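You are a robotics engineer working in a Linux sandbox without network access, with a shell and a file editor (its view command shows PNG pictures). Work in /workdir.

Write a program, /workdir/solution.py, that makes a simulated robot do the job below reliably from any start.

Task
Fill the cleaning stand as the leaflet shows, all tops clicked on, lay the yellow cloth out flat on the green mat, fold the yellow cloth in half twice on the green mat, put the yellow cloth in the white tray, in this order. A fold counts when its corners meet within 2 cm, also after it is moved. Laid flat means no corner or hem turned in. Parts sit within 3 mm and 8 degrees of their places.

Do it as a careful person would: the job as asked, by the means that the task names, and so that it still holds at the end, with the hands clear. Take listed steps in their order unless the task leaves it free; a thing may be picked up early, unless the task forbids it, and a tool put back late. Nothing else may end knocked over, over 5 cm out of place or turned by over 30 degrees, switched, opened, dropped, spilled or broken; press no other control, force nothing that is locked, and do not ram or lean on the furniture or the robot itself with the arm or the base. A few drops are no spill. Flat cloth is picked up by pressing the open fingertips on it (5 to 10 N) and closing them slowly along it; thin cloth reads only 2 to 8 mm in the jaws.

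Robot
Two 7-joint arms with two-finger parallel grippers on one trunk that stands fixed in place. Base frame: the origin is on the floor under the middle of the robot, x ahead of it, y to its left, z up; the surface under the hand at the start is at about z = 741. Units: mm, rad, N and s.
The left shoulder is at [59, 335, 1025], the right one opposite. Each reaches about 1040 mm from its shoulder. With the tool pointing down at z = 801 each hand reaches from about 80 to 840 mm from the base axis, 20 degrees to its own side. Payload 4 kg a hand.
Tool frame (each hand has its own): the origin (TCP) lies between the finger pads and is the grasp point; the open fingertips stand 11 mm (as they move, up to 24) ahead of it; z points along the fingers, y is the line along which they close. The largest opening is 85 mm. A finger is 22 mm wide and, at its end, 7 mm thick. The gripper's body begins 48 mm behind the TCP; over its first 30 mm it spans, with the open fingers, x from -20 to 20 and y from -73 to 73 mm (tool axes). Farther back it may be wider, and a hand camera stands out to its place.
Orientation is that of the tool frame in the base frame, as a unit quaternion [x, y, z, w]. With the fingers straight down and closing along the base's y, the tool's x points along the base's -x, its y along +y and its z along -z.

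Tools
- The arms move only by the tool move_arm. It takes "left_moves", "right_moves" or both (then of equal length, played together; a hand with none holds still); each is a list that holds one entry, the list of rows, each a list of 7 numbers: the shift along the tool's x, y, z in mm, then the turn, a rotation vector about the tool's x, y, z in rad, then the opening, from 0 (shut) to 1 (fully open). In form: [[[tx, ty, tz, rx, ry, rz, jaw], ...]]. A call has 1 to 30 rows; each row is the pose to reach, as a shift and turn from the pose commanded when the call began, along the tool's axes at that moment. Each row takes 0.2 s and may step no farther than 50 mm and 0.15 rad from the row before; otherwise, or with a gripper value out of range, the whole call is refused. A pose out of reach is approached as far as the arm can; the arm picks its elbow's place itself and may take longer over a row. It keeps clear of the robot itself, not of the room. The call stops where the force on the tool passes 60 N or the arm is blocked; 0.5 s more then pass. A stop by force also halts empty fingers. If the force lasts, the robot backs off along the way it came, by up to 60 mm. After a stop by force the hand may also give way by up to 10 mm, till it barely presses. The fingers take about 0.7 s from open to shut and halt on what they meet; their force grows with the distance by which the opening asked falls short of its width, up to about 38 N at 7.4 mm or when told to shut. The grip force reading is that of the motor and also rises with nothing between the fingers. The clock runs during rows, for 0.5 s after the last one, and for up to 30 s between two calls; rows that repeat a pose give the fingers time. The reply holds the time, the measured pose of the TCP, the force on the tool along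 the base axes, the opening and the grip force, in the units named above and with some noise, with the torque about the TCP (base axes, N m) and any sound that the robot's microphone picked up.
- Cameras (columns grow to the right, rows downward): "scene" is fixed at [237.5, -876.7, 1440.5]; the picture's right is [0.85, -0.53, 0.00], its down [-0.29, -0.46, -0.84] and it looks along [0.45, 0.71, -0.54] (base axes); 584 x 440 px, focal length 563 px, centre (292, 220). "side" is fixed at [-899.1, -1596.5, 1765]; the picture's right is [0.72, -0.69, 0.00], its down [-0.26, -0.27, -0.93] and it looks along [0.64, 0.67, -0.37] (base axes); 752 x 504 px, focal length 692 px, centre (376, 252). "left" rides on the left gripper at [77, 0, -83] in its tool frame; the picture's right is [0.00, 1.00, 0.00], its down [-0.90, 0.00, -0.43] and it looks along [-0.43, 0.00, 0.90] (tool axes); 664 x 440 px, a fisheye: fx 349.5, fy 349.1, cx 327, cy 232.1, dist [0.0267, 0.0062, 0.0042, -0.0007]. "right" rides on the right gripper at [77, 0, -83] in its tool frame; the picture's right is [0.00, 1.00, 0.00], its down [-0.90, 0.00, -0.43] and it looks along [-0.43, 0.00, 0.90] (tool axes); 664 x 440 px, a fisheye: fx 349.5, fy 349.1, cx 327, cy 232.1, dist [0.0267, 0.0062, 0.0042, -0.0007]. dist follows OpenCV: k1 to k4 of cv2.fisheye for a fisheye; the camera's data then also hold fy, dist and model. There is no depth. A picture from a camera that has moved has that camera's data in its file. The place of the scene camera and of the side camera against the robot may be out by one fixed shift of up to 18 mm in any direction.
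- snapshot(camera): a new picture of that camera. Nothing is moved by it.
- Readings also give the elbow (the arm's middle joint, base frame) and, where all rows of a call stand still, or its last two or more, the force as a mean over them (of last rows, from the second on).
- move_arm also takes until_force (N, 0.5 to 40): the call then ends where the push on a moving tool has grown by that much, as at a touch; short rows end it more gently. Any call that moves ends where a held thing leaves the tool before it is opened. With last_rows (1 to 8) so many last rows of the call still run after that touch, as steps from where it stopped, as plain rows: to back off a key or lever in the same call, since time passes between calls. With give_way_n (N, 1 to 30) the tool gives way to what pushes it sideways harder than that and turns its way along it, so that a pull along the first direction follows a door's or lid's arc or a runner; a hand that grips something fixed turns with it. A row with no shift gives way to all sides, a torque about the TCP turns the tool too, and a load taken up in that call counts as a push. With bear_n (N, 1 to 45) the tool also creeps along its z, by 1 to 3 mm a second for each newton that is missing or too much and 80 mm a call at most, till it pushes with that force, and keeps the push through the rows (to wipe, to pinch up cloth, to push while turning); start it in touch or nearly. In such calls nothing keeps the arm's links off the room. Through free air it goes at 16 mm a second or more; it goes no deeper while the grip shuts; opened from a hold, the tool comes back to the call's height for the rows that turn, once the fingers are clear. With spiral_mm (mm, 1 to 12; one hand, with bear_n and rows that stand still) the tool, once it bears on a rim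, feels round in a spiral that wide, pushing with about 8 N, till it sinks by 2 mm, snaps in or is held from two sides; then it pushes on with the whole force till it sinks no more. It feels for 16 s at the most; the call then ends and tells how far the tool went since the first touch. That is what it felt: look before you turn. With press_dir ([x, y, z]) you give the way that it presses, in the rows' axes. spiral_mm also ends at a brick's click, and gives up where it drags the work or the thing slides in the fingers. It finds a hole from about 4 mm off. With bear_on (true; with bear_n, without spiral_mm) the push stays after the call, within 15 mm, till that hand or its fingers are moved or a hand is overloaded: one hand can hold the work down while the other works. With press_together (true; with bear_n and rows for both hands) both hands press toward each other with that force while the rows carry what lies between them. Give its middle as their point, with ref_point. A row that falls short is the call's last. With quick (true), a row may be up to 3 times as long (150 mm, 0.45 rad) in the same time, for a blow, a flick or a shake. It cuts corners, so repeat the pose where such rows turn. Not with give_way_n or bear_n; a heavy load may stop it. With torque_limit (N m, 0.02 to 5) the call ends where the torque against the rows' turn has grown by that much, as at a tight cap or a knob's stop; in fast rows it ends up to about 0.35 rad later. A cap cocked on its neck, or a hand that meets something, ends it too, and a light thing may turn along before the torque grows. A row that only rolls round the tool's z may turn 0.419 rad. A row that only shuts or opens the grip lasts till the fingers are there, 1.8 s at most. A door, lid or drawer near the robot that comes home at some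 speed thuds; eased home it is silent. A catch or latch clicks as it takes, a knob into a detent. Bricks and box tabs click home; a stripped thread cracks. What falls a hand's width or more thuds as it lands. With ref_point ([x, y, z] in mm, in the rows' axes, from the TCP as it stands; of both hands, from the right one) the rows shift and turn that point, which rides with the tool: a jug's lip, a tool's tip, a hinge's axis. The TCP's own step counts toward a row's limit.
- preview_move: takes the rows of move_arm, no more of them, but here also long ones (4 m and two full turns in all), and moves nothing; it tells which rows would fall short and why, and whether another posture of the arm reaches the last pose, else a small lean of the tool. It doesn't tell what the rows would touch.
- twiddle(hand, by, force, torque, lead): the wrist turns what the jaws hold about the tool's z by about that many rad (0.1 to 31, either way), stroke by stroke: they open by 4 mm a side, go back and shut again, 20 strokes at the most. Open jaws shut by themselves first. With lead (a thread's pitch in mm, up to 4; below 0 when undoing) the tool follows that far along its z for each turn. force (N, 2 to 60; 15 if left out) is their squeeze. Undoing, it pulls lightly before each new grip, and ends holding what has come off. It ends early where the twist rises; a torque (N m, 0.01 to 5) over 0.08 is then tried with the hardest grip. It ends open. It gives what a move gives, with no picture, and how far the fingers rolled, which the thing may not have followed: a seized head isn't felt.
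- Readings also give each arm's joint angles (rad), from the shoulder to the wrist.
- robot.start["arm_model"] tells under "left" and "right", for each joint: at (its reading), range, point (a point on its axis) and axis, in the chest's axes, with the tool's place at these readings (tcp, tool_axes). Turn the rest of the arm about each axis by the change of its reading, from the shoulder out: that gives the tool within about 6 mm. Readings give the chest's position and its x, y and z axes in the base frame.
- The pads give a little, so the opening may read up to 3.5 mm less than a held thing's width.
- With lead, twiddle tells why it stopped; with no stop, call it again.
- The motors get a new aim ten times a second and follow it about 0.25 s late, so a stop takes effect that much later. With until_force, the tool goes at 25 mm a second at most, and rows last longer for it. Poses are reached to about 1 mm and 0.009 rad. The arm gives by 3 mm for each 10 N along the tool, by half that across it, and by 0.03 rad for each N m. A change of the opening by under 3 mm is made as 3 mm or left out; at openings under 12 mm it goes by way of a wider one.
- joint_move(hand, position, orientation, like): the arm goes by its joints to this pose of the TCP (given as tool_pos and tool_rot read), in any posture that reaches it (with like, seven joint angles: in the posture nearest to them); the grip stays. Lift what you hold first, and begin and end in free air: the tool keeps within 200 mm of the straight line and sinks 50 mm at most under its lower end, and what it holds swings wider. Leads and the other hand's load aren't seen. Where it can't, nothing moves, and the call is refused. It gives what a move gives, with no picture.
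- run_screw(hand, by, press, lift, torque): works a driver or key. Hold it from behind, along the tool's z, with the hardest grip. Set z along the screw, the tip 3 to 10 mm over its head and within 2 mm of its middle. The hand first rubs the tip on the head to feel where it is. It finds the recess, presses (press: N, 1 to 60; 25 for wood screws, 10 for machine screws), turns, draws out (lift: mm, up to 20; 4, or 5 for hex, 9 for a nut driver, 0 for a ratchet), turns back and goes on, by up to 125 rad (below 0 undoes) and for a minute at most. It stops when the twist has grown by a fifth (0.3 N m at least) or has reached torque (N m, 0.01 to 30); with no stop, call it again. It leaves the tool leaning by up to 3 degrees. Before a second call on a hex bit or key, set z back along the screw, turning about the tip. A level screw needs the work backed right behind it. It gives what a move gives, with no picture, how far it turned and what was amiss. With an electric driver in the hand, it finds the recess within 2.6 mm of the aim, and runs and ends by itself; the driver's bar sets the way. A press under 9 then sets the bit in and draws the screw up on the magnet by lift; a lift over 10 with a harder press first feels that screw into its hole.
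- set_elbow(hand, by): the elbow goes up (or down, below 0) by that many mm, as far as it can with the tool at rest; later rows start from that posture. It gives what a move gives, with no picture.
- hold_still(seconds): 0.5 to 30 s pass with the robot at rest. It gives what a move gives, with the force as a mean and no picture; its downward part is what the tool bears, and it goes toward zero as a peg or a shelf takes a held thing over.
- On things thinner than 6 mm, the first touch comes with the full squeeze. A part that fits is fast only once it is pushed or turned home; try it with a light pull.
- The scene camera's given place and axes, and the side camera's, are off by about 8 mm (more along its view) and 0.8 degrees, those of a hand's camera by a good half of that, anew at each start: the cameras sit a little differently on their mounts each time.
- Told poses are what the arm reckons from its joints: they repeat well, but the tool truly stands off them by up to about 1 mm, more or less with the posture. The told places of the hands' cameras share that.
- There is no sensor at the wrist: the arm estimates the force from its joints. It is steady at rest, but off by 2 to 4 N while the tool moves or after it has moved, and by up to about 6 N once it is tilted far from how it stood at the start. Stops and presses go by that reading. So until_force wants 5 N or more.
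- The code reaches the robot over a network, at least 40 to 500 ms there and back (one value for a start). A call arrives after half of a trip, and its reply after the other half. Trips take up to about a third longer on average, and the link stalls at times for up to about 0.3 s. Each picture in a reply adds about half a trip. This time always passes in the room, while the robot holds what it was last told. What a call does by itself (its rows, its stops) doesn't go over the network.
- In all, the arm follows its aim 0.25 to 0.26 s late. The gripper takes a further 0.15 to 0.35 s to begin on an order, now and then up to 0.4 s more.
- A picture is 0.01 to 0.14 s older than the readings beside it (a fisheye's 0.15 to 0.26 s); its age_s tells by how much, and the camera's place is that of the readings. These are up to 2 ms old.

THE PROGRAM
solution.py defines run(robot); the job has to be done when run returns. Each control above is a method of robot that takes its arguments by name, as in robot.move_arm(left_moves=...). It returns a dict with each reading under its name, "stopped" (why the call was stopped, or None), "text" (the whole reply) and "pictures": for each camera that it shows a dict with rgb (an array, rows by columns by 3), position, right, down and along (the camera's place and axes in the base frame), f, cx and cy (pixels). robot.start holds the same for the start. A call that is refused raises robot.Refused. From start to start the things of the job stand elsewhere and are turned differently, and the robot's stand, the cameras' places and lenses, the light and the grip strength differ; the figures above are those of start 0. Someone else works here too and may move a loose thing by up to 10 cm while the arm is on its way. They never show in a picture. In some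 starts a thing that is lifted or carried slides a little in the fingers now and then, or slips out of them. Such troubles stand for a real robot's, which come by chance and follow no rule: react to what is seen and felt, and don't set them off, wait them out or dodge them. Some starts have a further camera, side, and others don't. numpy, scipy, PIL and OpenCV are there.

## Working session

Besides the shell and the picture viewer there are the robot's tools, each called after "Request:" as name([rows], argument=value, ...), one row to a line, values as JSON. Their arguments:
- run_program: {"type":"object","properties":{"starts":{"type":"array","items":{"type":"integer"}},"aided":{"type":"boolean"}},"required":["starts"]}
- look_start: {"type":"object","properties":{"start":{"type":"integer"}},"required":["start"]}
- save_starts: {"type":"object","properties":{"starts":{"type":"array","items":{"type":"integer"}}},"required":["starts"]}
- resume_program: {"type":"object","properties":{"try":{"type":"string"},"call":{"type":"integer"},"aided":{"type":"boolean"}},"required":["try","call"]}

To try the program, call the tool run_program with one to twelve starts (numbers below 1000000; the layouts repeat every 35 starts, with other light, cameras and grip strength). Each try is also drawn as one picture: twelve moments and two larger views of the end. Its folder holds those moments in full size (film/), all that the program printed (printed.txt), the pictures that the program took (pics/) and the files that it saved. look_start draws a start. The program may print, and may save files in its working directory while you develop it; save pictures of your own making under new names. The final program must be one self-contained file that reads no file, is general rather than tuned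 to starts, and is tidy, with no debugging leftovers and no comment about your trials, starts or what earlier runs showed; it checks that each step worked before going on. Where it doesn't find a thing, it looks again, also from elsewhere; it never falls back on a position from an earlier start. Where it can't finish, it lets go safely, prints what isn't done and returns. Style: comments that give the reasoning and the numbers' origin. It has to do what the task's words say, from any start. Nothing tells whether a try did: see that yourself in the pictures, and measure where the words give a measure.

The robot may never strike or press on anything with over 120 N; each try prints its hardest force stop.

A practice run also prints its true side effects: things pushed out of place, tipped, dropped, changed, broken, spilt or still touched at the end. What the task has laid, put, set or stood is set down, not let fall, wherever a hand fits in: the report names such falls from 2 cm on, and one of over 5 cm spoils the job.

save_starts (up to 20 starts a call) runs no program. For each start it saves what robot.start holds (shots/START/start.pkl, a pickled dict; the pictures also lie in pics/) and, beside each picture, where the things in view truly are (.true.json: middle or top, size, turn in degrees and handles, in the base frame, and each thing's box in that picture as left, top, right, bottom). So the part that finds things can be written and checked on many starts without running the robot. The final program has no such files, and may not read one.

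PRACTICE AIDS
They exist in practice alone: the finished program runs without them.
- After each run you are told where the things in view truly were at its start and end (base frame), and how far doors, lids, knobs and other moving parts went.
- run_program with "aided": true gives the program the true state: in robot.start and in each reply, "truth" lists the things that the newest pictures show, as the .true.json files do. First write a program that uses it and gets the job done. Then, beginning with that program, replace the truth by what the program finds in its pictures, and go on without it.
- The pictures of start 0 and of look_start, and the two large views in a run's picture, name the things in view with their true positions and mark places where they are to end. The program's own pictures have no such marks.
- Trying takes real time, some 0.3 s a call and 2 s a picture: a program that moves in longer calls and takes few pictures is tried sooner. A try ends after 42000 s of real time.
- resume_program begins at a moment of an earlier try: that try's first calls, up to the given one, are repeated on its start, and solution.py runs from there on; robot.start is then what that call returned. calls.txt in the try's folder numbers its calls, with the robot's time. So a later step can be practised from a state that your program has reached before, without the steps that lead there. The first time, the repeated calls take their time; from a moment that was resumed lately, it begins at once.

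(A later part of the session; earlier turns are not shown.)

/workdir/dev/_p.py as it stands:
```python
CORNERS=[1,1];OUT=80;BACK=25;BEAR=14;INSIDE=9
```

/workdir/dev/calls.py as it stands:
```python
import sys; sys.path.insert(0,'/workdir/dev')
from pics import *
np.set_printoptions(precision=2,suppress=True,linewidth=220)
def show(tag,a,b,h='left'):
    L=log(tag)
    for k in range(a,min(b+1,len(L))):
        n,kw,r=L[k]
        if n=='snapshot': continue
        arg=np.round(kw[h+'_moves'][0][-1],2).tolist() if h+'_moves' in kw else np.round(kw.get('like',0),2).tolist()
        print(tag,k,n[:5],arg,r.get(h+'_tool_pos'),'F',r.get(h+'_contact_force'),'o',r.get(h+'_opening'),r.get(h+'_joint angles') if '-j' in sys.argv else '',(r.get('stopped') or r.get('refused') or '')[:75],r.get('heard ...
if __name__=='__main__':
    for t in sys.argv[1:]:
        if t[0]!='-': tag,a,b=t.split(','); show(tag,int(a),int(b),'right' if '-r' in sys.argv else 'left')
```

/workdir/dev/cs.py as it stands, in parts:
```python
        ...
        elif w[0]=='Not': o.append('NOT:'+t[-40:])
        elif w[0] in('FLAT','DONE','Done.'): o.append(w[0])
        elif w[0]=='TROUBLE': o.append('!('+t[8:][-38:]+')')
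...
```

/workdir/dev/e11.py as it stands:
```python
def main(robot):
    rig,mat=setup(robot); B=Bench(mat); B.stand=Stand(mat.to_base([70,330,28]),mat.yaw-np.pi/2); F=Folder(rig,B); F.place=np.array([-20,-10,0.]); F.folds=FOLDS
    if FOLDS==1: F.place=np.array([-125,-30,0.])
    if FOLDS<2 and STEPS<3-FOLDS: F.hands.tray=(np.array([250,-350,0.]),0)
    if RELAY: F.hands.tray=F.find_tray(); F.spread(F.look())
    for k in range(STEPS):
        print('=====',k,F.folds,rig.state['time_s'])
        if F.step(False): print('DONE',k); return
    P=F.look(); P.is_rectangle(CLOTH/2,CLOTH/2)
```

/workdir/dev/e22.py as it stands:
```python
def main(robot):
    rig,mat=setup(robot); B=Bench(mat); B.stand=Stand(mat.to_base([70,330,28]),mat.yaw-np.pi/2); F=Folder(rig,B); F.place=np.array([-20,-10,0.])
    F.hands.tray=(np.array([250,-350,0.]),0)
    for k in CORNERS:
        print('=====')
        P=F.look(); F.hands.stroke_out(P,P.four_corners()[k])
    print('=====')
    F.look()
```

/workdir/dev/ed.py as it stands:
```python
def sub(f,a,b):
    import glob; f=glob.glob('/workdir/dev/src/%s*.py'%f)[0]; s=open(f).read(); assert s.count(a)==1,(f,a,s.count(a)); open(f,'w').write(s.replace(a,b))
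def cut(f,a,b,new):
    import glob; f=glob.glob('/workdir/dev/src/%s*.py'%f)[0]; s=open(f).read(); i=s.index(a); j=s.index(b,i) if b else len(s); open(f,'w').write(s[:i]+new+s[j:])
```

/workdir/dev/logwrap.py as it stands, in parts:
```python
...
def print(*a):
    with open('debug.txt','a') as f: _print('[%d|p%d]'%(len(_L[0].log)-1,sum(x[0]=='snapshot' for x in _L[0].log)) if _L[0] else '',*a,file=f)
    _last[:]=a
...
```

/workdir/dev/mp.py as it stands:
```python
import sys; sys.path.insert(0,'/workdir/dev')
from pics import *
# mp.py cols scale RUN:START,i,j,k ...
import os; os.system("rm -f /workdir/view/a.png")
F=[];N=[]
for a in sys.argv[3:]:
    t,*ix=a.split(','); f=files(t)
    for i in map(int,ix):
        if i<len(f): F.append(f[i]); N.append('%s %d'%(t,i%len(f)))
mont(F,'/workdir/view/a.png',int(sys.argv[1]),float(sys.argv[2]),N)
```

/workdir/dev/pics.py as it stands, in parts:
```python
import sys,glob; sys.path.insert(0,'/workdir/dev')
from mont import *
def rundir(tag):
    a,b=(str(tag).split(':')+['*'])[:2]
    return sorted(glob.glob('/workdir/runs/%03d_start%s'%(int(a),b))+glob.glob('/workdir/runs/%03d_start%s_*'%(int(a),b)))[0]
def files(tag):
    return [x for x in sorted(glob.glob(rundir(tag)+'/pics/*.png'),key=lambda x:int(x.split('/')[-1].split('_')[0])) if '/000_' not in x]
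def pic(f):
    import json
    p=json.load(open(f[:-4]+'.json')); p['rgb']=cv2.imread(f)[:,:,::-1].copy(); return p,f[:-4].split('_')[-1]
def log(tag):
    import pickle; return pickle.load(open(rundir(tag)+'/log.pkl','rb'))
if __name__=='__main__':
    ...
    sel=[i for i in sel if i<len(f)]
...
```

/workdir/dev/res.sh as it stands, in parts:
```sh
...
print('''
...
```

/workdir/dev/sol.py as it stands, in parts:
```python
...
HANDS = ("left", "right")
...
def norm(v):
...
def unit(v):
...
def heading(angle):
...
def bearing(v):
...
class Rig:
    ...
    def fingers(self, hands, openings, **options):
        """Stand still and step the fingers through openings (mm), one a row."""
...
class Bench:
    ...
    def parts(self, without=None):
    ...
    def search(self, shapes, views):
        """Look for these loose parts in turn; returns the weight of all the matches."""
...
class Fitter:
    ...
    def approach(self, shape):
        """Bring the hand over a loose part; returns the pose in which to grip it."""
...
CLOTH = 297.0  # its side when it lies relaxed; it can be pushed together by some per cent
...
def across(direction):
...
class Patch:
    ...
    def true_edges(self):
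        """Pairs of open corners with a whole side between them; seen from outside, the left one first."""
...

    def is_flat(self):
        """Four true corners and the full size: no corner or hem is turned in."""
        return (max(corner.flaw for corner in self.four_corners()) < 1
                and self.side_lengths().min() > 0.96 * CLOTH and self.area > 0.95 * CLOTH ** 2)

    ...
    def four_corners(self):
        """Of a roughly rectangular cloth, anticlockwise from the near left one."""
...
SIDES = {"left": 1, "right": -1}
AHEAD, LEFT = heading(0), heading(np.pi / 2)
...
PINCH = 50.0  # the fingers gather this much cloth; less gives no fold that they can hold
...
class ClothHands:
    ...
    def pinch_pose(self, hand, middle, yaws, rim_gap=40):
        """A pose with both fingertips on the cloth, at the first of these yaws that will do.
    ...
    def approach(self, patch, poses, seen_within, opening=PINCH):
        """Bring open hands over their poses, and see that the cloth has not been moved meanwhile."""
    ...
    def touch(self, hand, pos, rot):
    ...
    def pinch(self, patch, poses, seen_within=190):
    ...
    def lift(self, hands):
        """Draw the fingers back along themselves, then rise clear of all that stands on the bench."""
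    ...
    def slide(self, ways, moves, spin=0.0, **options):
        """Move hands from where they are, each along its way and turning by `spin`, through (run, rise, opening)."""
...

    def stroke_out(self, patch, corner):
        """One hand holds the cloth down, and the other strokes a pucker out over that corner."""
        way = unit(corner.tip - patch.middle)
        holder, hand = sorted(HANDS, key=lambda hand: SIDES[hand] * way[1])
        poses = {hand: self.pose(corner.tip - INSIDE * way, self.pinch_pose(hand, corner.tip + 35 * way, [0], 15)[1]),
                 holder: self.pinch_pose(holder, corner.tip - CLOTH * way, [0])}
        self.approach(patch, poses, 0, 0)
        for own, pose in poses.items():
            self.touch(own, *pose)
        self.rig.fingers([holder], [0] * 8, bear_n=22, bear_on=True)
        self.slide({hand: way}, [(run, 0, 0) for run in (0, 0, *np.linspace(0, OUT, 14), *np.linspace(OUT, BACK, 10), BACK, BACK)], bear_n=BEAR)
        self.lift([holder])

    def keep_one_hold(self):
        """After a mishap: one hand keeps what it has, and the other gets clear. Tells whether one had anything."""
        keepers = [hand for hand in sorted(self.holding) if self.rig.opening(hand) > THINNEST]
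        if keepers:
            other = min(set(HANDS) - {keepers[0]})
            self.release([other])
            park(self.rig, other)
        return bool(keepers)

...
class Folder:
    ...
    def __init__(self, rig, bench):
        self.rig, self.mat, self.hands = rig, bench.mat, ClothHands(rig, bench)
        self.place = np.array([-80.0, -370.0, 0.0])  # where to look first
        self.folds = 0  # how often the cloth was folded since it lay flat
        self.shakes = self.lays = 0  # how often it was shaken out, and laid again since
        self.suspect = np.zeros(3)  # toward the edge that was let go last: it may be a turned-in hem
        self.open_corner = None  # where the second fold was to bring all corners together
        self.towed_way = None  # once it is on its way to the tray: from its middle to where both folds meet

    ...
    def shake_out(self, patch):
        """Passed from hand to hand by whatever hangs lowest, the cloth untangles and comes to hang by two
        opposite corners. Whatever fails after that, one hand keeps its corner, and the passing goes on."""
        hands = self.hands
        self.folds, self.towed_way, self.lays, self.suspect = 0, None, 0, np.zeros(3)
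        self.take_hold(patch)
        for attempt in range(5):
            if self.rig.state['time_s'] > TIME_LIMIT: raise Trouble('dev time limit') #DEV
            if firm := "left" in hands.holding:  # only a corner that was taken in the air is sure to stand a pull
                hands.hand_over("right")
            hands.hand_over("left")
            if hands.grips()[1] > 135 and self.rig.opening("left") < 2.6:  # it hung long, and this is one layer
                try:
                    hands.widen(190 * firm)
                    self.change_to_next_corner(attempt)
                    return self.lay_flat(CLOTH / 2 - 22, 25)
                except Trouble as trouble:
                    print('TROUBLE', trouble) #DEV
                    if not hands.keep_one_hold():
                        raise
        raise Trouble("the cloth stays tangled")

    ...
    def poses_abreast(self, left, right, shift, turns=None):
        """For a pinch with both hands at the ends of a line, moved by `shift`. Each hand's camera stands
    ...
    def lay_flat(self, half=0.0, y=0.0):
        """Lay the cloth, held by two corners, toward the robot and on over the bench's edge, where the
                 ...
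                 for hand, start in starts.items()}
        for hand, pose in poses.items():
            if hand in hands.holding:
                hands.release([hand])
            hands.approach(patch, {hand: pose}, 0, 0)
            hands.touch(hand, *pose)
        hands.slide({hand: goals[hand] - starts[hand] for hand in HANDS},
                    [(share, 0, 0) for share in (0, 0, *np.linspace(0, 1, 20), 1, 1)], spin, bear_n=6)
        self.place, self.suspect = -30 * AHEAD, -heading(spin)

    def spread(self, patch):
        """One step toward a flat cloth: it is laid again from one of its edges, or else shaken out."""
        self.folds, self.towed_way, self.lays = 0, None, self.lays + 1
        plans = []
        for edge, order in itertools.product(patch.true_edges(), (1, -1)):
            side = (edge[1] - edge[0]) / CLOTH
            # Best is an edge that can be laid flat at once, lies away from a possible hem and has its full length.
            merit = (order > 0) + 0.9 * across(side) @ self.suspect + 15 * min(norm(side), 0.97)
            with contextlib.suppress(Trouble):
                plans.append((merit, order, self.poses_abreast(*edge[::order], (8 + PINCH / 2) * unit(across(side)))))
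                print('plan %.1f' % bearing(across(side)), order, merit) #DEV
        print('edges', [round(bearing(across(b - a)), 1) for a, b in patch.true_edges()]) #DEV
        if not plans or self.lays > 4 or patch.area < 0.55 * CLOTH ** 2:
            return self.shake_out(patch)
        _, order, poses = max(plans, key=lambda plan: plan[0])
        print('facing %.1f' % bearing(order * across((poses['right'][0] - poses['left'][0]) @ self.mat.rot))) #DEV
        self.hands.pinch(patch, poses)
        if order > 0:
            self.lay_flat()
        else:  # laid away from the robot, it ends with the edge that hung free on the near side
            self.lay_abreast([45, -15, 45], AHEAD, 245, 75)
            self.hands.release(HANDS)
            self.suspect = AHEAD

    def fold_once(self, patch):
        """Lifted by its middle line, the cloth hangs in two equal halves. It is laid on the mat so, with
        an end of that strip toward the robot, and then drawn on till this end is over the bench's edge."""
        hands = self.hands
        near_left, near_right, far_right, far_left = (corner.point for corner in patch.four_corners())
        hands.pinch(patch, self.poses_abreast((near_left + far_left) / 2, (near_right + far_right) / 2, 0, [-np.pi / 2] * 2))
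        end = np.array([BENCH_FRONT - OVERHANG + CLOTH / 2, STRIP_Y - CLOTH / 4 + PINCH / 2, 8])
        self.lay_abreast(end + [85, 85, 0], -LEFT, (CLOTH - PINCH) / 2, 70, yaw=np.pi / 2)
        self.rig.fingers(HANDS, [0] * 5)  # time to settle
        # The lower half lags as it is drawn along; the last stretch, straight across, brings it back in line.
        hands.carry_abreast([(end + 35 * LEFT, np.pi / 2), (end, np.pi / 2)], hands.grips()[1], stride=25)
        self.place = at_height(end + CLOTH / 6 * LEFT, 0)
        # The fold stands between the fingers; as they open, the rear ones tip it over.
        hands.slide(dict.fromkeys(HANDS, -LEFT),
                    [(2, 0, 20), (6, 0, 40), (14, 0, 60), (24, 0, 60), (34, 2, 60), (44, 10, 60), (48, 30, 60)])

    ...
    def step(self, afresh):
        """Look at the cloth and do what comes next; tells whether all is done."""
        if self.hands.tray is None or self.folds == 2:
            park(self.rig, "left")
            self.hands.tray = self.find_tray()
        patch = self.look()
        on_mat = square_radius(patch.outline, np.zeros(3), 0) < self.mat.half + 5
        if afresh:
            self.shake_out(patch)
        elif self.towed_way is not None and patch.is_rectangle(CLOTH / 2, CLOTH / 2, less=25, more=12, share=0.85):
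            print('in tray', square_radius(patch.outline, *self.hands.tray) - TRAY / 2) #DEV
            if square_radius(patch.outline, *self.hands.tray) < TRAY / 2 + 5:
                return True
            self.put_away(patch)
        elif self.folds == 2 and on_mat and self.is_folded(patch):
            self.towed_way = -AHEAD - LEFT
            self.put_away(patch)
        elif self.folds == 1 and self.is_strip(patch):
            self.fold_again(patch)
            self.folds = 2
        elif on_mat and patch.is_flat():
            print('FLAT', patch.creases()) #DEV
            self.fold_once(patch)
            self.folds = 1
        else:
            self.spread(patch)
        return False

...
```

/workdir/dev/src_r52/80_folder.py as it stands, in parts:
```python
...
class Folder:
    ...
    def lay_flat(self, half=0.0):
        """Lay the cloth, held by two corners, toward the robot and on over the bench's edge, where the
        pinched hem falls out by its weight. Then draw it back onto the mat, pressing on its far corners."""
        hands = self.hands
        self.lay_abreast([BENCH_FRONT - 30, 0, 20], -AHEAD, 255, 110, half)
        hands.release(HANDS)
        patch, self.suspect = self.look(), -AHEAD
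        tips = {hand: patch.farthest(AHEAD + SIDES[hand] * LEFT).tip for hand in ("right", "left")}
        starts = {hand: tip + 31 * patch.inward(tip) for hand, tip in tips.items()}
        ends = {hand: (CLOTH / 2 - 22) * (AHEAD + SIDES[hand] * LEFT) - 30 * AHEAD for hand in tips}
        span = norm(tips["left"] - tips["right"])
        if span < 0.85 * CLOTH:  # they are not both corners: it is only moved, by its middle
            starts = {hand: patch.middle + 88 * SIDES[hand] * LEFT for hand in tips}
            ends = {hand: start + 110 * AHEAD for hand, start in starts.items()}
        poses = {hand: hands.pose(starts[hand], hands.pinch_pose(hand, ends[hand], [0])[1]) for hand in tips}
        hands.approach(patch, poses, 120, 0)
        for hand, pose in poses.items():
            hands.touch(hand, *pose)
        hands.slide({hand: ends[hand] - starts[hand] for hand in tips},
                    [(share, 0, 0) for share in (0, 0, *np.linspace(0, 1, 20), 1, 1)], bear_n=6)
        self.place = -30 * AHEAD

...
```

View /workdir/view/a.png

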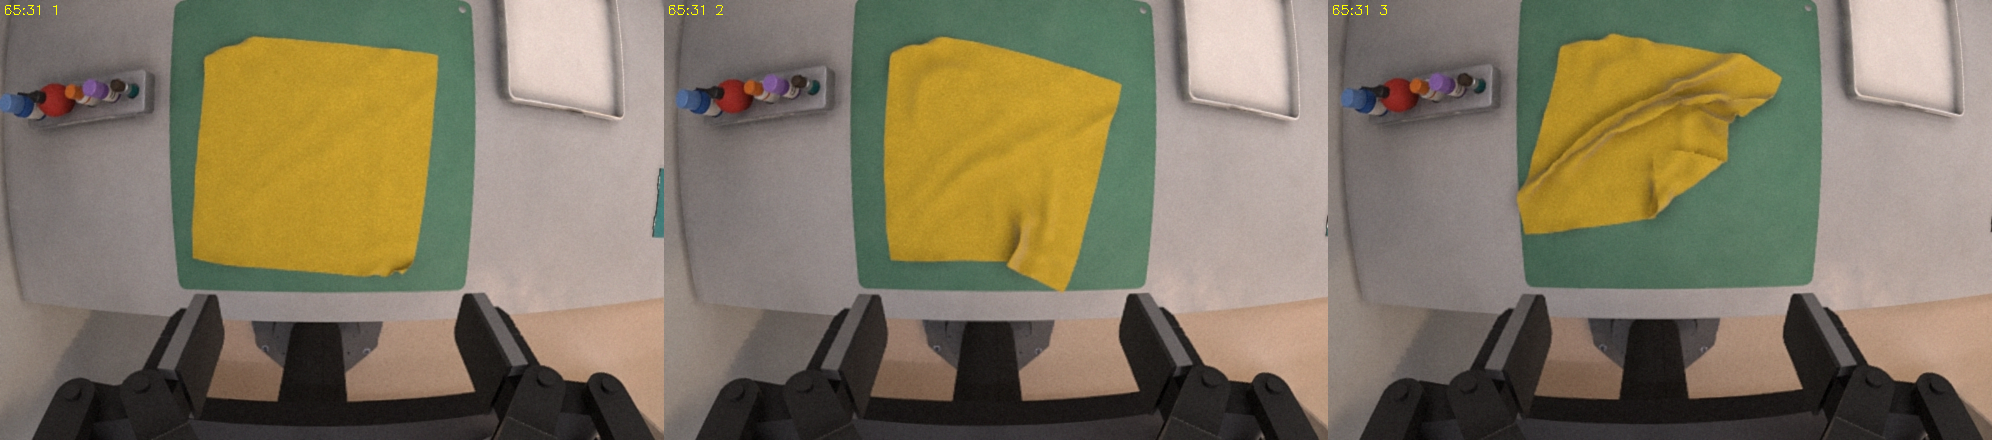

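```bash
cd /workdir && cat > /tmp/e.py <<'EOF'
import sys; sys.path.insert(0,'/workdir/dev')
from ed import *
cut('75','    def stroke_out(self','    def keep_one_hold(self):','''    def stretch(self, patch, corner):
        """Pull a pucker out of a corner: one hand pins its tip down, and the other draws the cloth's
        middle away from it. It comes back before it lifts, or the cloth would spring into a heap."""
        way = unit(patch.middle - corner.tip)
        holder, hand = sorted(HANDS, key=lambda hand: SIDES[hand] * way[1])
        poses = {hand: self.pose(corner.tip + 240 * way, self.pinch_pose(hand, corner.tip + 320 * way, [0])[1]),
                 holder: self.pinch_pose(holder, corner.tip + 9 * way, [0], 15)}
        self.approach(patch, poses, 0, 0)
        for own, pose in poses.items():
            self.touch(own, *pose)
        self.rig.fingers([holder], [0] * 8, bear_n=24, bear_on=True)
        self.slide({hand: way}, [(run, 0, 0) for run in np.interp(range(28), [1, 15, 25], [0, OUT, BACK])], bear_n=BEAR)
        self.lift([holder])

''')
EOF
python3 /tmp/e.py; cat dev/ed.py; grep -n "def keep_one_hold" dev/src/75*; sed -i 's/stroke_out/stretch/' dev/e22.py; echo "CORNERS=[1,3];OUT=70;BACK=20;BEAR=13" > dev/_p.py; dev/res.sh 62:31 dev/_p.py dev/e22.py
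```

```text
def sub(f,a,b):
    import glob; f=glob.glob('/workdir/dev/src/%s*.py'%f)[0]; s=open(f).read(); assert s.count(a)==1,(f,a,s.count(a)); open(f,'w').write(s.replace(a,b))
def cut(f,a,b,new):
    import glob; f=glob.glob('/workdir/dev/src/%s*.py'%f)[0]; s=open(f).read(); i=s.index(a); j=s.index(b,i) if b else len(s); open(f,'w').write(s[:i]+new+s[j:])
263:    def keep_one_hold(self):
```

Request:
resume_program(try="062_start31", call=531, aided=true)

```text
start 31: the program ran to its end; ended at 1326 s after 41 calls; force stops 0; side effects: none; picture: runs/066_start31/film.png
truly, at the start (base frame, mm): screen spray bottle middle [633.0, 449.0, 774.0], turned 47.0 degrees; dust blower bulb middle [565.0, 268.0, 771.0], turned -134.0 degrees; glue remover bottle middle [540.0, 428.0, 764.0], turned -150.0 degrees; swab tube middle [496.0, 208.0, 767.0], turned -5.0 degrees; lens brush middle [422.0, 227.0, 765.0], turned -124.0 degrees; spray cap middle [473.0, 277.0, 743.0], turned 9.0 degrees; blower nozzle middle [559.0, 354.0, 738.0], turned -169.0 degrees; dropper cap middle [426.0, 284.0, 739.0], turned 167.0 degrees; swab cap middle [605.0, 183.0, 739.0], turned -158.0 degrees; yellow cloth middle [481.0, -410.0, 748.0], its own corners [[559.0, -376.0, 731.0], [530.0, -453.0, 731.0], [403.0, -446.0, 731.0], [385.0, -319.0, 731.0]], 30% lying open; green mat top [589.0, -32.0, 732.0], turned -91.0 degrees; tray top [753.0, -379.0, 734.0], turned -91.0 degrees; cleaning stand middle [663.0, 298.0, 745.0], turned -91.0 degrees; white tray middle [753.0, -379.0, 743.0], turned -91.0 degrees
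truly, at the end (base frame, mm): screen spray bottle middle [664.0, 374.0, 782.0], turned 47.0 degrees; dust blower bulb middle [663.0, 320.0, 779.0], turned -138.0 degrees; glue remover bottle middle [664.0, 272.0, 772.0], turned -150.0 degrees; swab tube middle [662.0, 237.0, 775.0], turned -4.0 degrees; lens brush middle [662.0, 207.0, 773.0], turned -124.0 degrees; spray cap middle [664.0, 374.0, 817.0], turned -38.0 degrees; blower nozzle middle [663.0, 320.0, 832.0], turned -135.0 degrees; dropper cap middle [664.0, 272.0, 801.0], turned 58.0 degrees; swab cap middle [662.0, 237.0, 807.0], turned -110.0 degrees; yellow cloth middle [571.0, -16.0, 735.0], its own corners [[683.0, -171.0, 733.0], [418.0, -119.0, 740.0], [464.0, 134.0, 739.0], [695.0, 92.0, 733.0]], 85% lying open; green mat top [589.0, -32.0, 732.0], turned -91.0 degrees; tray top [753.0, -379.0, 734.0], turned -91.0 degrees
real 143 s; CLOTH  [[96, -138, 1], [-170, -89, 8], [-127, 164, 7], [104, 125, 1]] 0.85 t 1325.3
```

```bash
cd /workdir; cat runs/066_start31/debug.txt | cut -c1-220; cd dev; python3 mp.py 3 1 66:31,1,2,3
```

```text
[0|p0] true mat {'name': 'green mat', 'top': [589.0, -32.0, 732.0], 'size': [392.0, 392.0], 'yaw': -91.0}
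[0|p0] =====
[5|p1] patch True 0.98 box [299. 300.] [290. 286. 299. 269.] [0.4 1.3 0.3 0.9]
[5|p1] CLOTH  [[114, -147, 1], [-171, -105, 8], [-151, 172, 8], [100, 129, 1]] 0.98 t 1219.2
[12|p1] felt left [15.67 43.79  1.89] pitch 0.00
[14|p1] felt right [-162.96 -102.06    2.31] pitch 0.00
[16|p1] slid (array([39., 59.,  2.]), array([ 8. ,  4.5, 13.8])) None
[18|p1] =====
[23|p2] patch True 0.88 box [302. 288.] [274. 270. 292. 258.] [0.5 1.4 0.6 1.1]
[23|p2] CLOTH  [[102, -134, 1], [-169, -99, 8], [-140, 160, 7], [101, 130, 1]] 0.88 t 1272.3
[30|p2] felt right [-50.48 -16.45   1.19] pitch 0.00
[32|p2] felt left [113.36 145.32   2.81] pitch 0.00
[34|p2] slid (array([-65., -32.,   1.]), array([-2.7, -3.8, 12.9])) None
[36|p2] =====
[41|p3] patch True 0.84 box [276. 302.] [270. 269. 294. 248.] [0.4 1.2 0.6 0.7]
[41|p3] CLOTH  [[96, -138, 1], [-170, -89, 8], [-127, 164, 7], [104, 125, 1]] 0.85 t 1325.3
```

View /workdir/view/a.png

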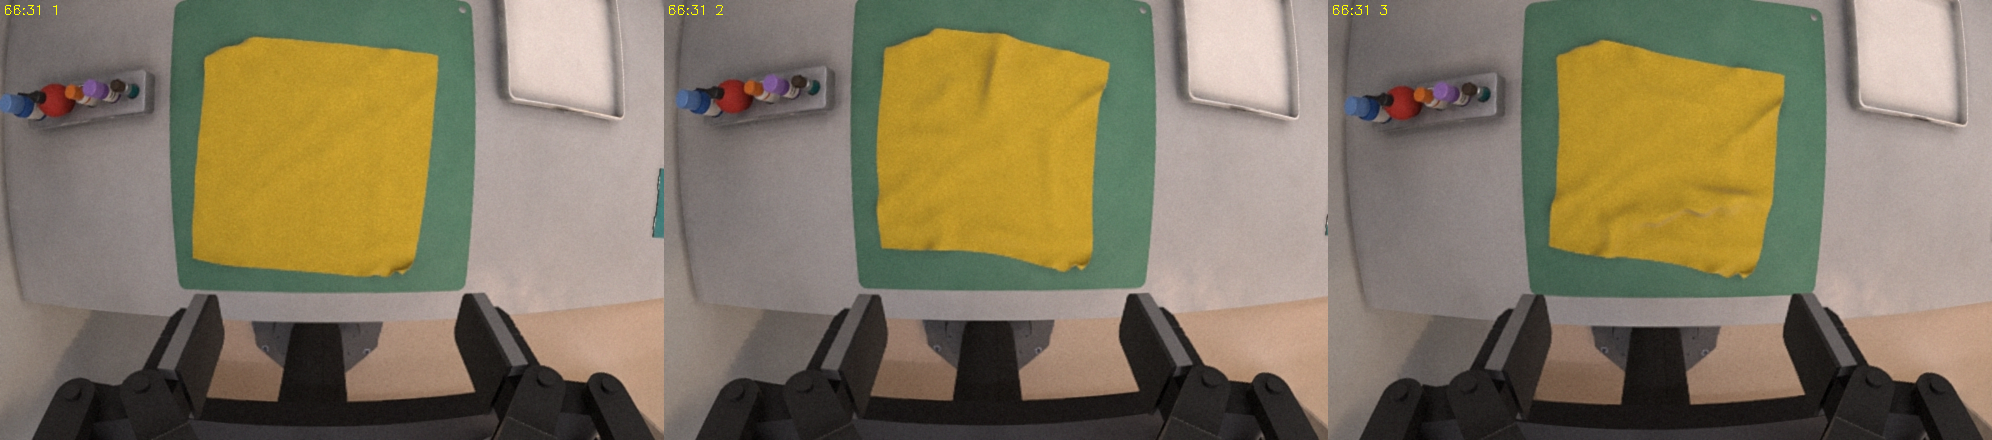

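```bash
cd /workdir && cat > /tmp/e.py <<'EOF'
import sys; sys.path.insert(0,'/workdir/dev')
from ed import *
sub('75','corner.tip + 9 * way','corner.tip + INSIDE * way')
sub('75','bear_n=24, bear_on','bear_n=PIN, bear_on')
sub('75','np.interp(range(28), [1, 15, 25], [0, OUT, BACK])','np.interp(range(24), [2, 22], [0, OUT])')
EOF
python3 /tmp/e.py; echo "CORNERS=[1];OUT=85;PIN=5;BEAR=20;INSIDE=22" > dev/_p.py; dev/res.sh 62:31 dev/_p.py dev/e22.py
```

```text
(no output)
```

Request:
resume_program(try="062_start31", call=531, aided=true)

```text
start 31: the program ran to its end; ended at 1272 s after 23 calls; force stops 0; side effects: none; picture: runs/067_start31/film.png
truly, at the start (base frame, mm): screen spray bottle middle [633.0, 449.0, 774.0], turned 47.0 degrees; dust blower bulb middle [565.0, 268.0, 771.0], turned -134.0 degrees; glue remover bottle middle [540.0, 428.0, 764.0], turned -150.0 degrees; swab tube middle [496.0, 208.0, 767.0], turned -5.0 degrees; lens brush middle [422.0, 227.0, 765.0], turned -124.0 degrees; spray cap middle [473.0, 277.0, 743.0], turned 9.0 degrees; blower nozzle middle [559.0, 354.0, 738.0], turned -169.0 degrees; dropper cap middle [426.0, 284.0, 739.0], turned 167.0 degrees; swab cap middle [605.0, 183.0, 739.0], turned -158.0 degrees; yellow cloth middle [481.0, -410.0, 748.0], its own corners [[559.0, -376.0, 731.0], [530.0, -453.0, 731.0], [403.0, -446.0, 731.0], [385.0, -319.0, 731.0]], 30% lying open; green mat top [589.0, -32.0, 732.0], turned -91.0 degrees; tray top [753.0, -379.0, 734.0], turned -91.0 degrees; cleaning stand middle [663.0, 298.0, 745.0], turned -91.0 degrees; white tray middle [753.0, -379.0, 743.0], turned -91.0 degrees
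truly, at the end (base frame, mm): screen spray bottle middle [664.0, 374.0, 782.0], turned 47.0 degrees; dust blower bulb middle [663.0, 320.0, 779.0], turned -138.0 degrees; glue remover bottle middle [664.0, 272.0, 772.0], turned -150.0 degrees; swab tube middle [662.0, 237.0, 775.0], turned -4.0 degrees; lens brush middle [662.0, 207.0, 773.0], turned -124.0 degrees; spray cap middle [664.0, 374.0, 817.0], turned -38.0 degrees; blower nozzle middle [663.0, 320.0, 832.0], turned -135.0 degrees; dropper cap middle [664.0, 272.0, 801.0], turned 58.0 degrees; swab cap middle [662.0, 237.0, 807.0], turned -110.0 degrees; yellow cloth middle [618.0, 15.0, 737.0], its own corners [[742.0, -140.0, 733.0], [469.0, -96.0, 741.0], [480.0, 130.0, 739.0], [699.0, 104.0, 738.0]], 77% lying open; green mat top [589.0, -32.0, 732.0], turned -91.0 degrees; tray top [753.0, -379.0, 734.0], turned -91.0 degrees
real 69 s; CLOTH  [[154, -106, 1], [-119, -66, 9], [-111, 160, 7], [108, 137, 6]] 0.77 t 1271.1
```

```bash
cd /workdir; cat runs/067_start31/debug.txt | cut -c1-220; cd dev; python3 mp.py 3 1 67:31,1,2; python3 calls.py 67:31,14,18 -r
```

```text
[0|p0] true mat {'name': 'green mat', 'top': [589.0, -32.0, 732.0], 'size': [392.0, 392.0], 'yaw': -91.0}
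[0|p0] =====
[5|p1] patch True 0.98 box [299. 300.] [290. 286. 299. 269.] [0.4 1.3 0.3 0.9]
[5|p1] CLOTH  [[114, -147, 1], [-171, -105, 8], [-151, 172, 8], [100, 129, 1]] 0.98 t 1219.2
[12|p1] felt left [15.03 43.78  2.01] pitch 0.00
[14|p1] felt right [-153.77  -93.84    2.51] pitch 0.00
[16|p1] slid (array([81., 87.,  2.]), array([-6.3, -5.6, 20.6])) None
[18|p1] =====
[23|p2] patch True 0.76 box [297. 272.] [233. 277. 281. 239.] [0.5 0.6 0.7 1.5]
[23|p2] CLOTH  [[154, -106, 1], [-119, -66, 9], [-111, 160, 7], [108, 137, 6]] 0.77 t 1271.1
67:31 14 move_ [0.59, 0.25, 53.35, 0.0, -0.0, 0.0, 0.0] [434.2, -123.6, 758.6] F [0.6, 1.9, 2.4] o 0.0  stopped in row 8 (right hand): the force on the tool changed by as much as  
67:31 15 move_ [0.0, 0.0, 0.0, 0.0, 0.0, 0.0, 0.0] [434.4, -123.7, 758.3] F [0.2, 1.7, 4.0] o 0.0   
67:31 16 move_ 0 [434.3, -123.8, 756.0] F [0.7, 1.2, 4.1] o 0.0   
67:31 17 move_ 0 [434.3, -123.8, 756.0] F [-0.5, 0.9, 5.7] o 0.0   
67:31 18 move_ [-0.51, -0.5, -171.35, 0.0, -0.0, -0.0, 0.0] [434.2, -123.7, 926.2] F [2.7, -0.2, 0.2] o 0.0   
```

View /workdir/view/a.png

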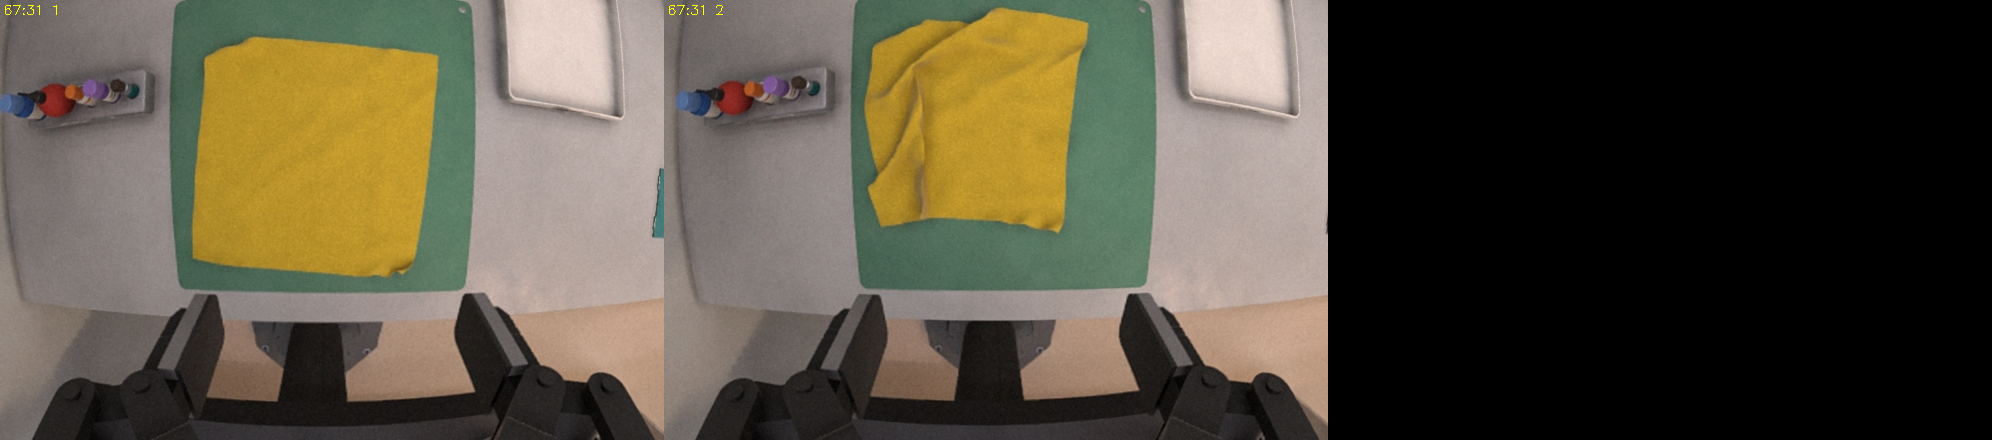

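```bash
cd /workdir; for r in 52 53 54 62; do python3 dev/cs.py $r | python3 -c "
import sys,re
for l in sys.stdin:
    s=l.split(':')[0]; parts=l.split('|')
    for a,b in zip(parts,parts[1:]+['']):
        m=re.search(r' f(-?[\d.]+)',a)
        if m: print('%5s'%m[1],'$r:'+s,a.strip()[:70],'->',b.strip()[:14])
"; done | sort -n
```

```text
 -3.1 62:31 .98#124 f-3.1 P2.4/3.2 -> .88#130 f3.1 P
 -0.3 54:14 .81#109 f-0.3 P2.4/2.4 .76#115 -> 1.01#116 1.00#
 -0.1 54:21 .91#144 f-0.1 P2.8/7.6 .79#150 -> 1.00#151 FLAT 
 -0.1 62:37 .88#109 f-0.1 P7.2/2.3 .82#115 -> 1.01#116 FLAT 
  0.0 62:45 1.01#115 f0.0 P2.9/2.9 .85#121 -> 1.00#122 FLAT 
 -0.0 54:1 .99#130 f-0.0 P2.3/2.6 .77#136 -> 1.00#137 f-0.0
 -0.0 54:1 1.00#137 f-0.0 P2.3/2.3 .82#143 -> 1.00#144 f-0.0
 -0.0 54:1 1.00#144 f-0.0 P2.3/2.6 .82#150 NOT:he yellow cloth. Reason: dev time  -> 
 -0.0 54:23 .91#173 .91#174 f-0.0 P5.1/2.4 .82#180 -> 1.00#181 1.00#
 -0.0 54:6 1.00#135 1.00#136 1.00#137 f-0.0 P3.0/8.0 .80#143 -> 1.00#144 1.00#
 -0.0 54:6 1.00#144 1.00#145 1.00#146 f-0.0 P3.0/8.0 .78#152 -> 1.00#153 1.00#
 -0.0 54:6 1.00#153 1.00#154 1.00#155 1.00#156 f-0.0 P3.0/8.4 .77#162 -> .99#163 1.00#1
  1.2 54:1 .79#91 f1.2 P3.3/2.3 .79#97 -> .99#98 FLAT P2
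  1.2 54:23 .96#85 f1.2 P7.1/2.4 .82#91 -> 1.01#92 1.01#9
  1.2 54:8 .92#122 .92#123 f1.2 P1.9/2.4 .79#129 -> 1.01#130 FLAT 
  1.2 62:38 .71#84 f1.2 P6.8/4.3 .79#90 -> 1.00#91 FLAT P
  1.3 62:26 .92#87 f1.3 P3.2/8.3 .80#93 -> 1.01#94 FLAT P
  1.4 54:16 .92#161 f1.4 P2.4/2.4 .82#167 NOT:he yellow cloth. Reason: dev time li -> 
  1.4 54:20 .77#87 f1.4 P2.3/2.3 .77#93 -> 1.00#94 FLAT P
  1.4 54:29 .95#103 f1.4 P2.9/2.3 .83#109 -> 1.01#110 f1.6 
  1.4 54:7 .85#86 f1.4 P8.8/2.7 .83#92 -> 1.01#93 FLAT P
  1.4 62:44 .94#120 f1.4 P3.3/2.4 .83#126 -> 1.01#127 FLAT 
  1.5 52:34 .93#109 f1.5 P4.9/6.5 .71#115 -> 1.01#118 FLAT 
  1.5 53:1 .91#141 f1.5 P2.0/9.6 !(eft elbow would come too near the wall) -> .21#147 r2.3 l
  1.5 54:14 .99#166 f1.5 P2.4/2.4 .85#172 -> 1.01#173 1.01#
  1.5 54:16 .97#104 f1.5 P3.1/10.3 .81#110 -> 1.01#111 FLAT 
  1.5 54:22 .95#102 f1.5 P3.6/7.6 .81#108 -> 1.01#109 FLAT 
  1.5 54:22 .97#152 f1.5 P7.6/2.4 .81#158 -> 1.01#159 FLAT 
  1.5 54:23 .97#152 f1.5 P3.1/2.4 .82#158 -> 1.01#159 1.01#
  1.5 54:29 .94#149 f1.5 P7.9/2.3 .79#155 -> 1.00#156 FLAT 
  1.5 54:6 .98#128 f1.5 P7.6/6.5 .76#134 -> 1.00#135 1.00#
  1.5 54:7 .94#158 f1.5 P2.4/2.4 .81#164 -> 1.01#165 f1.6 
  1.5 62:30 .93#114 f1.5 P3.2/2.8 .80#120 -> 1.01#121 FLAT 
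  1.5 62:39 .83#148 f1.5 P8.3/6.0 .77#154 -> .99#155 f1.6 P
  1.5 62:40 .96#104 f1.5 P7.6/2.8 .81#110 -> 1.01#111 FLAT 
  1.5 62:45 .97#108 f1.5 P2.9/2.4 .77#114 -> 1.01#115 f0.0 
  1.5 62:47 .95#109 f1.5 P3.2/10.4 .74#115 -> 1.01#116 FLAT 
  1.5 62:48 .92#102 f1.5 P3.2/2.3 .79#108 -> 1.00#109 FLAT 
  1.5 62:48 .99#143 f1.5 P10.8/2.3 .83#149 -> 1.00#150 FLAT 
  1.6 54:14 1.01#173 1.01#174 f1.6 P7.7/2.4 .84#180 NOT:he yellow cloth. Reason: d -> 
  1.6 54:29 1.01#110 f1.6 P7.2/2.3 .84#116 -> 1.00#117 FLAT 
  1.6 54:7 1.01#165 f1.6 P2.4/2.7 .74#171 -> 1.01#172 f1.6 
  1.6 54:7 1.01#172 f1.6 P2.7/2.4 .79#178 NOT:he yellow cloth. Reason: dev time l -> 
  1.6 62:39 .99#155 f1.6 P2.3/2.9 .82#161 -> 1.00#162 FLAT 
  1.7 53:1 .84#183 f1.7 !(a hand stays 49 mm short of its aim) -> .84#184 f1.7 !
  1.7 53:1 .84#184 f1.7 !(a hand stays 49 mm short of its aim) -> .84#185 f1.7 !
  1.7 53:1 .84#185 f1.7 !(a hand stays 49 mm short of its aim) NOT:done a hand st -> 
  1.7 53:12 .73#35 f1.7 !(a hand stays 38 mm short of its aim) -> .73#36 f1.7 !(
  1.7 53:12 .73#36 f1.7 !(a hand stays 37 mm short of its aim) -> .73#37 f1.7 !(
  1.7 53:12 .73#37 f1.7 !(a hand stays 38 mm short of its aim) -> .73#38 f1.7 !(
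  1.7 53:12 .73#38 f1.7 !(a hand stays 39 mm short of its aim) -> .73#39 P4.0 l2
  1.7 53:12 .95#68 f1.7 !(a hand stays 45 mm short of its aim) -> .95#69 f1.7 !(
  1.7 53:12 .95#69 f1.7 !(a hand stays 46 mm short of its aim) NOT:Not done the cl -> 
  1.7 53:2 .97#66 f1.7 !(a hand stays 38 mm short of its aim) -> .97#67 f1.7 !(
  1.7 53:2 .97#67 f1.7 !(a hand stays 39 mm short of its aim) -> .97#68 f1.7 !(
  1.7 53:2 .97#68 f1.7 !(a hand stays 38 mm short of its aim) -> .97#69 f1.7 !(
  1.7 53:2 .97#69 f1.7 !(a hand stays 39 mm short of its aim) -> .97#70 P2.0 l2
  1.7 53:27 .57#66 f1.7 !(a hand stays 51 mm short of its aim) -> .57#67 .57#68 
  1.7 53:27 .57#67 .57#68 f1.7 !(a hand stays 50 mm short of its aim) NOT:Not done -> 
  1.7 53:27 .82#31 f1.7 !(a hand stays 59 mm short of its aim) -> .82#32 f1.7 !(
  1.7 53:27 .82#32 f1.7 !(a hand stays 60 mm short of its aim) -> .82#33 f1.7 !(
  1.7 53:27 .82#33 f1.7 !(a hand stays 60 mm short of its aim) -> .82#34 f1.7 !(
  1.7 53:27 .82#34 f1.7 !(a hand stays 59 mm short of its aim) -> .82#35 P2.1 l2
  1.7 53:29 .80#35 f1.7 !(a hand stays 38 mm short of its aim) -> .80#36 f1.7 !(
  1.7 53:29 .80#36 f1.7 !(a hand stays 39 mm short of its aim) -> .80#37 f1.7 !(
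  1.7 53:29 .80#37 f1.7 !(a hand stays 38 mm short of its aim) -> .80#38 f1.7 !(
  1.7 53:29 .80#38 f1.7 !(a hand stays 40 mm short of its aim) -> .80#39 P2.0 l2
  1.8 53:10 .86#31 f1.8 !(a hand stays 65 mm short of its aim) NOT:e commanded pos -> 
  1.8 53:13 .91#31 f1.8 !(a hand stays 75 mm short of its aim) -> .91#32 f1.8 !(
  1.8 53:13 .91#32 f1.8 !(a hand stays 75 mm short of its aim) -> .91#33 f1.8 !(
  1.8 53:13 .91#33 f1.8 !(a hand stays 76 mm short of its aim) -> .91#34 f1.8 !(
  1.8 53:13 .91#34 f1.8 !(a hand stays 75 mm short of its aim) NOT:done a hand sta -> 
  1.8 53:29 .60#70 f1.8 !(a hand stays 59 mm short of its aim) -> .60#71 f1.8 !(
  1.8 53:29 .60#71 f1.8 !(a hand stays 59 mm short of its aim) NOT:Not done the cl -> 
  1.9 53:19 .78#71 .78#72 .78#73 f1.9 !(a hand stays 99 mm short of its aim) -> .78#74 .79#75 
  1.9 53:19 .78#74 .79#75 .78#76 f1.9 !(a hand stays 101 mm short of its aim) -> .78#77 .78#78 
  1.9 53:19 .78#77 .78#78 .78#79 f1.9 !(a hand stays 99 mm short of its aim) -> .78#80 .78#81 
  1.9 53:19 .78#80 .78#81 .78#82 f1.9 !(a hand stays 99 mm short of its aim) NOT:d -> 
  3.1 54:14 .94#103 f3.1 P2.9/2.4 -> .81#109 f-0.3 
  3.1 54:23 .85#167 f3.1 P2.4/2.4 -> .91#173 .91#17
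  3.1 62:31 .88#130 f3.1 P3.2/3.6 -> .71#136 P2.7 l
  3.1 62:37 .95#104 f3.1 P3.6/0.0 !(the cloth is not in the fingers) -> .88#109 f-0.1 
```

```bash
cd /workdir && cat > /tmp/e.py <<'EOF'
import sys; sys.path.insert(0,'/workdir/dev')
from ed import *
cut('75','    def stretch(self','    def keep_one_hold(self):','''    def iron(self, patch, corner):
        """Take a pucker out of a corner: one hand presses on it, and the other, which
        presses harder on the cloth's middle, draws it out from under those fingers."""
        way = unit(patch.middle - corner.tip)
        presser, hand = sorted(HANDS, key=lambda hand: SIDES[hand] * way[1])
        poses = {hand: self.pose(corner.tip + 230 * way, self.pinch_pose(hand, corner.tip + 330 * way, [0])[1]),
                 presser: self.pinch_pose(presser, corner.tip + 16 * way, [0], 15)}
        self.approach(patch, poses, 0, 0)
        for own, pose in poses.items():
            self.touch(own, *pose)
        self.rig.fingers([presser], [0] * 8, bear_n=9, bear_on=True)
        self.slide({hand: way}, [(run, 0, 0) for run in (0, 0, *np.linspace(0, 100, 22))], bear_n=24)
        self.lift([presser])

''')
cut('80','    def spread(self','    def fold_once(self','''    def spread(self, patch):
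        """One step toward a flat cloth: it is ironed, laid again from one of its edges, or else shaken out."""
        self.folds, self.towed_way, self.lays = 0, None, self.lays + 1
        # The near corners have just hung free, and two layings open the far ones, unless they are puckered.
        worst = max(patch.four_corners()[:2 if self.lays < 3 else 4], key=lambda corner: corner.flaw)
        if patch.area > 0.9 * CLOTH ** 2 and worst.flaw > 1:
            print('IRON') #DEV
            self.ironings += 1
            return self.hands.iron(patch, worst)
        plans = []
        for left, right in patch.true_edges():
            side = (right - left) / CLOTH
            # Best is an edge of full length; the right one turns the cloth, so other corners hang free next.
            merit = across(side)[1] + 15 * min(norm(side), 0.97)
            with contextlib.suppress(Trouble):
                plans.append((merit, self.poses_abreast(left, right, (8 + PINCH / 2) * unit(across(side)))))
        print('edges', [round(bearing(across(b - a)), 1) for a, b in patch.true_edges()]) #DEV
        if not plans or self.lays > 5 or patch.area < 0.55 * CLOTH ** 2:
            return self.shake_out(patch)
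        _, poses = max(plans, key=lambda plan: plan[0])
        print('facing %.1f' % bearing(across((poses['right'][0] - poses['left'][0]) @ self.mat.rot))) #DEV
        self.hands.pinch(patch, poses)
        self.lay_flat()

''')
sub('80','''        self.suspect = np.zeros(3)  # toward the edge that was let go last: it may be a turned-in hem
''','''        self.ironings = 0  # a ripple in a corner that outlasts them has to be put up with
''')
sub('80','self.folds, self.towed_way, self.lays, self.suspect = 0, None, 0, np.zeros(3)','self.folds, self.towed_way, self.lays = 0, None, 0')
sub('80','self.place, self.suspect = -30 * AHEAD, -heading(spin)','self.place = -30 * AHEAD')
sub('80','patch.is_flat():','patch.is_flat(1 + self.ironings / 4):')
sub('70','def is_flat(self):','def is_flat(self, worst_flaw):')
sub('70','for corner in self.four_corners()) < 1\n','for corner in self.four_corners()) < worst_flaw\n')
EOF
python3 /tmp/e.py; sed -i "s/elif w\[0\] in('FLAT'/elif w[0] in('IRON','FLAT'/" dev/cs.py; echo "FOLDS=0;RELAY=0;STEPS=7" > dev/_p.py; dev/res.sh 62:31 dev/_p.py dev/e11.py
```

```text
(no output)
```

Request:
resume_program(try="062_start31", call=531, aided=true)

```text
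start 31: the program ran to its end; ended at 2408 s after 461 calls; force stops 0; side effects: cl cloth is still touched; picture: runs/068_start31/film.png
truly, at the start (base frame, mm): screen spray bottle middle [633.0, 449.0, 774.0], turned 47.0 degrees; dust blower bulb middle [565.0, 268.0, 771.0], turned -134.0 degrees; glue remover bottle middle [540.0, 428.0, 764.0], turned -150.0 degrees; swab tube middle [496.0, 208.0, 767.0], turned -5.0 degrees; lens brush middle [422.0, 227.0, 765.0], turned -124.0 degrees; spray cap middle [473.0, 277.0, 743.0], turned 9.0 degrees; blower nozzle middle [559.0, 354.0, 738.0], turned -169.0 degrees; dropper cap middle [426.0, 284.0, 739.0], turned 167.0 degrees; swab cap middle [605.0, 183.0, 739.0], turned -158.0 degrees; yellow cloth middle [481.0, -410.0, 748.0], its own corners [[559.0, -376.0, 731.0], [530.0, -453.0, 731.0], [403.0, -446.0, 731.0], [385.0, -319.0, 731.0]], 30% lying open; green mat top [589.0, -32.0, 732.0], turned -91.0 degrees; tray top [753.0, -379.0, 734.0], turned -91.0 degrees; cleaning stand middle [663.0, 298.0, 745.0], turned -91.0 degrees; white tray middle [753.0, -379.0, 743.0], turned -91.0 degrees
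truly, at the end (base frame, mm): screen spray bottle middle [664.0, 374.0, 782.0], turned 47.0 degrees; dust blower bulb middle [663.0, 320.0, 779.0], turned -138.0 degrees; glue remover bottle middle [664.0, 272.0, 772.0], turned -150.0 degrees; swab tube middle [662.0, 237.0, 775.0], turned -4.0 degrees; lens brush middle [662.0, 207.0, 773.0], turned -124.0 degrees; spray cap middle [664.0, 374.0, 817.0], turned -38.0 degrees; blower nozzle middle [663.0, 320.0, 832.0], turned -135.0 degrees; dropper cap middle [664.0, 272.0, 801.0], turned 58.0 degrees; swab cap middle [662.0, 237.0, 807.0], turned -110.0 degrees; yellow cloth middle [517.0, -145.0, 1077.0], its own corners [[518.0, -207.0, 893.0], [499.0, -237.0, 1101.0], [520.0, -53.0, 1089.0], [511.0, -219.0, 1132.0]], 12% lying open; green mat top [589.0, -32.0, 732.0], turned -91.0 degrees; tray top [753.0, -379.0, 734.0], turned -91.0 degrees
truly, parts that move: teal mailer left inner wall turns from 90 (shut) to 0 (open) degrees: 0 at the start, 0 to 0 on the way, 0 at the end; teal mailer left wall top turns from 90 (shut) to 0 (open) degrees: 0 at the start, 0 to 0 on the way, 0 at the end; teal mailer left back ear turns from 90 (shut) to 0 (open) degrees: 0 at the start, 0 to 0 on the way, 0 at the end; teal mailer left front ear turns from 90 (shut) to 0 (open) degrees: -0 at the start, -0 to -0 on the way, -0 at the end; teal mailer left outer wall turns from 90 (shut) to 0 (open) degrees: 0 at the start, 0 to 0 on the way, 0 at the end
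n.py", line 2055, in shake_out
    raise Trouble("the cloth stays tangled")
<run_path>.Trouble: the cloth stays tangled

real 3080 s;
```

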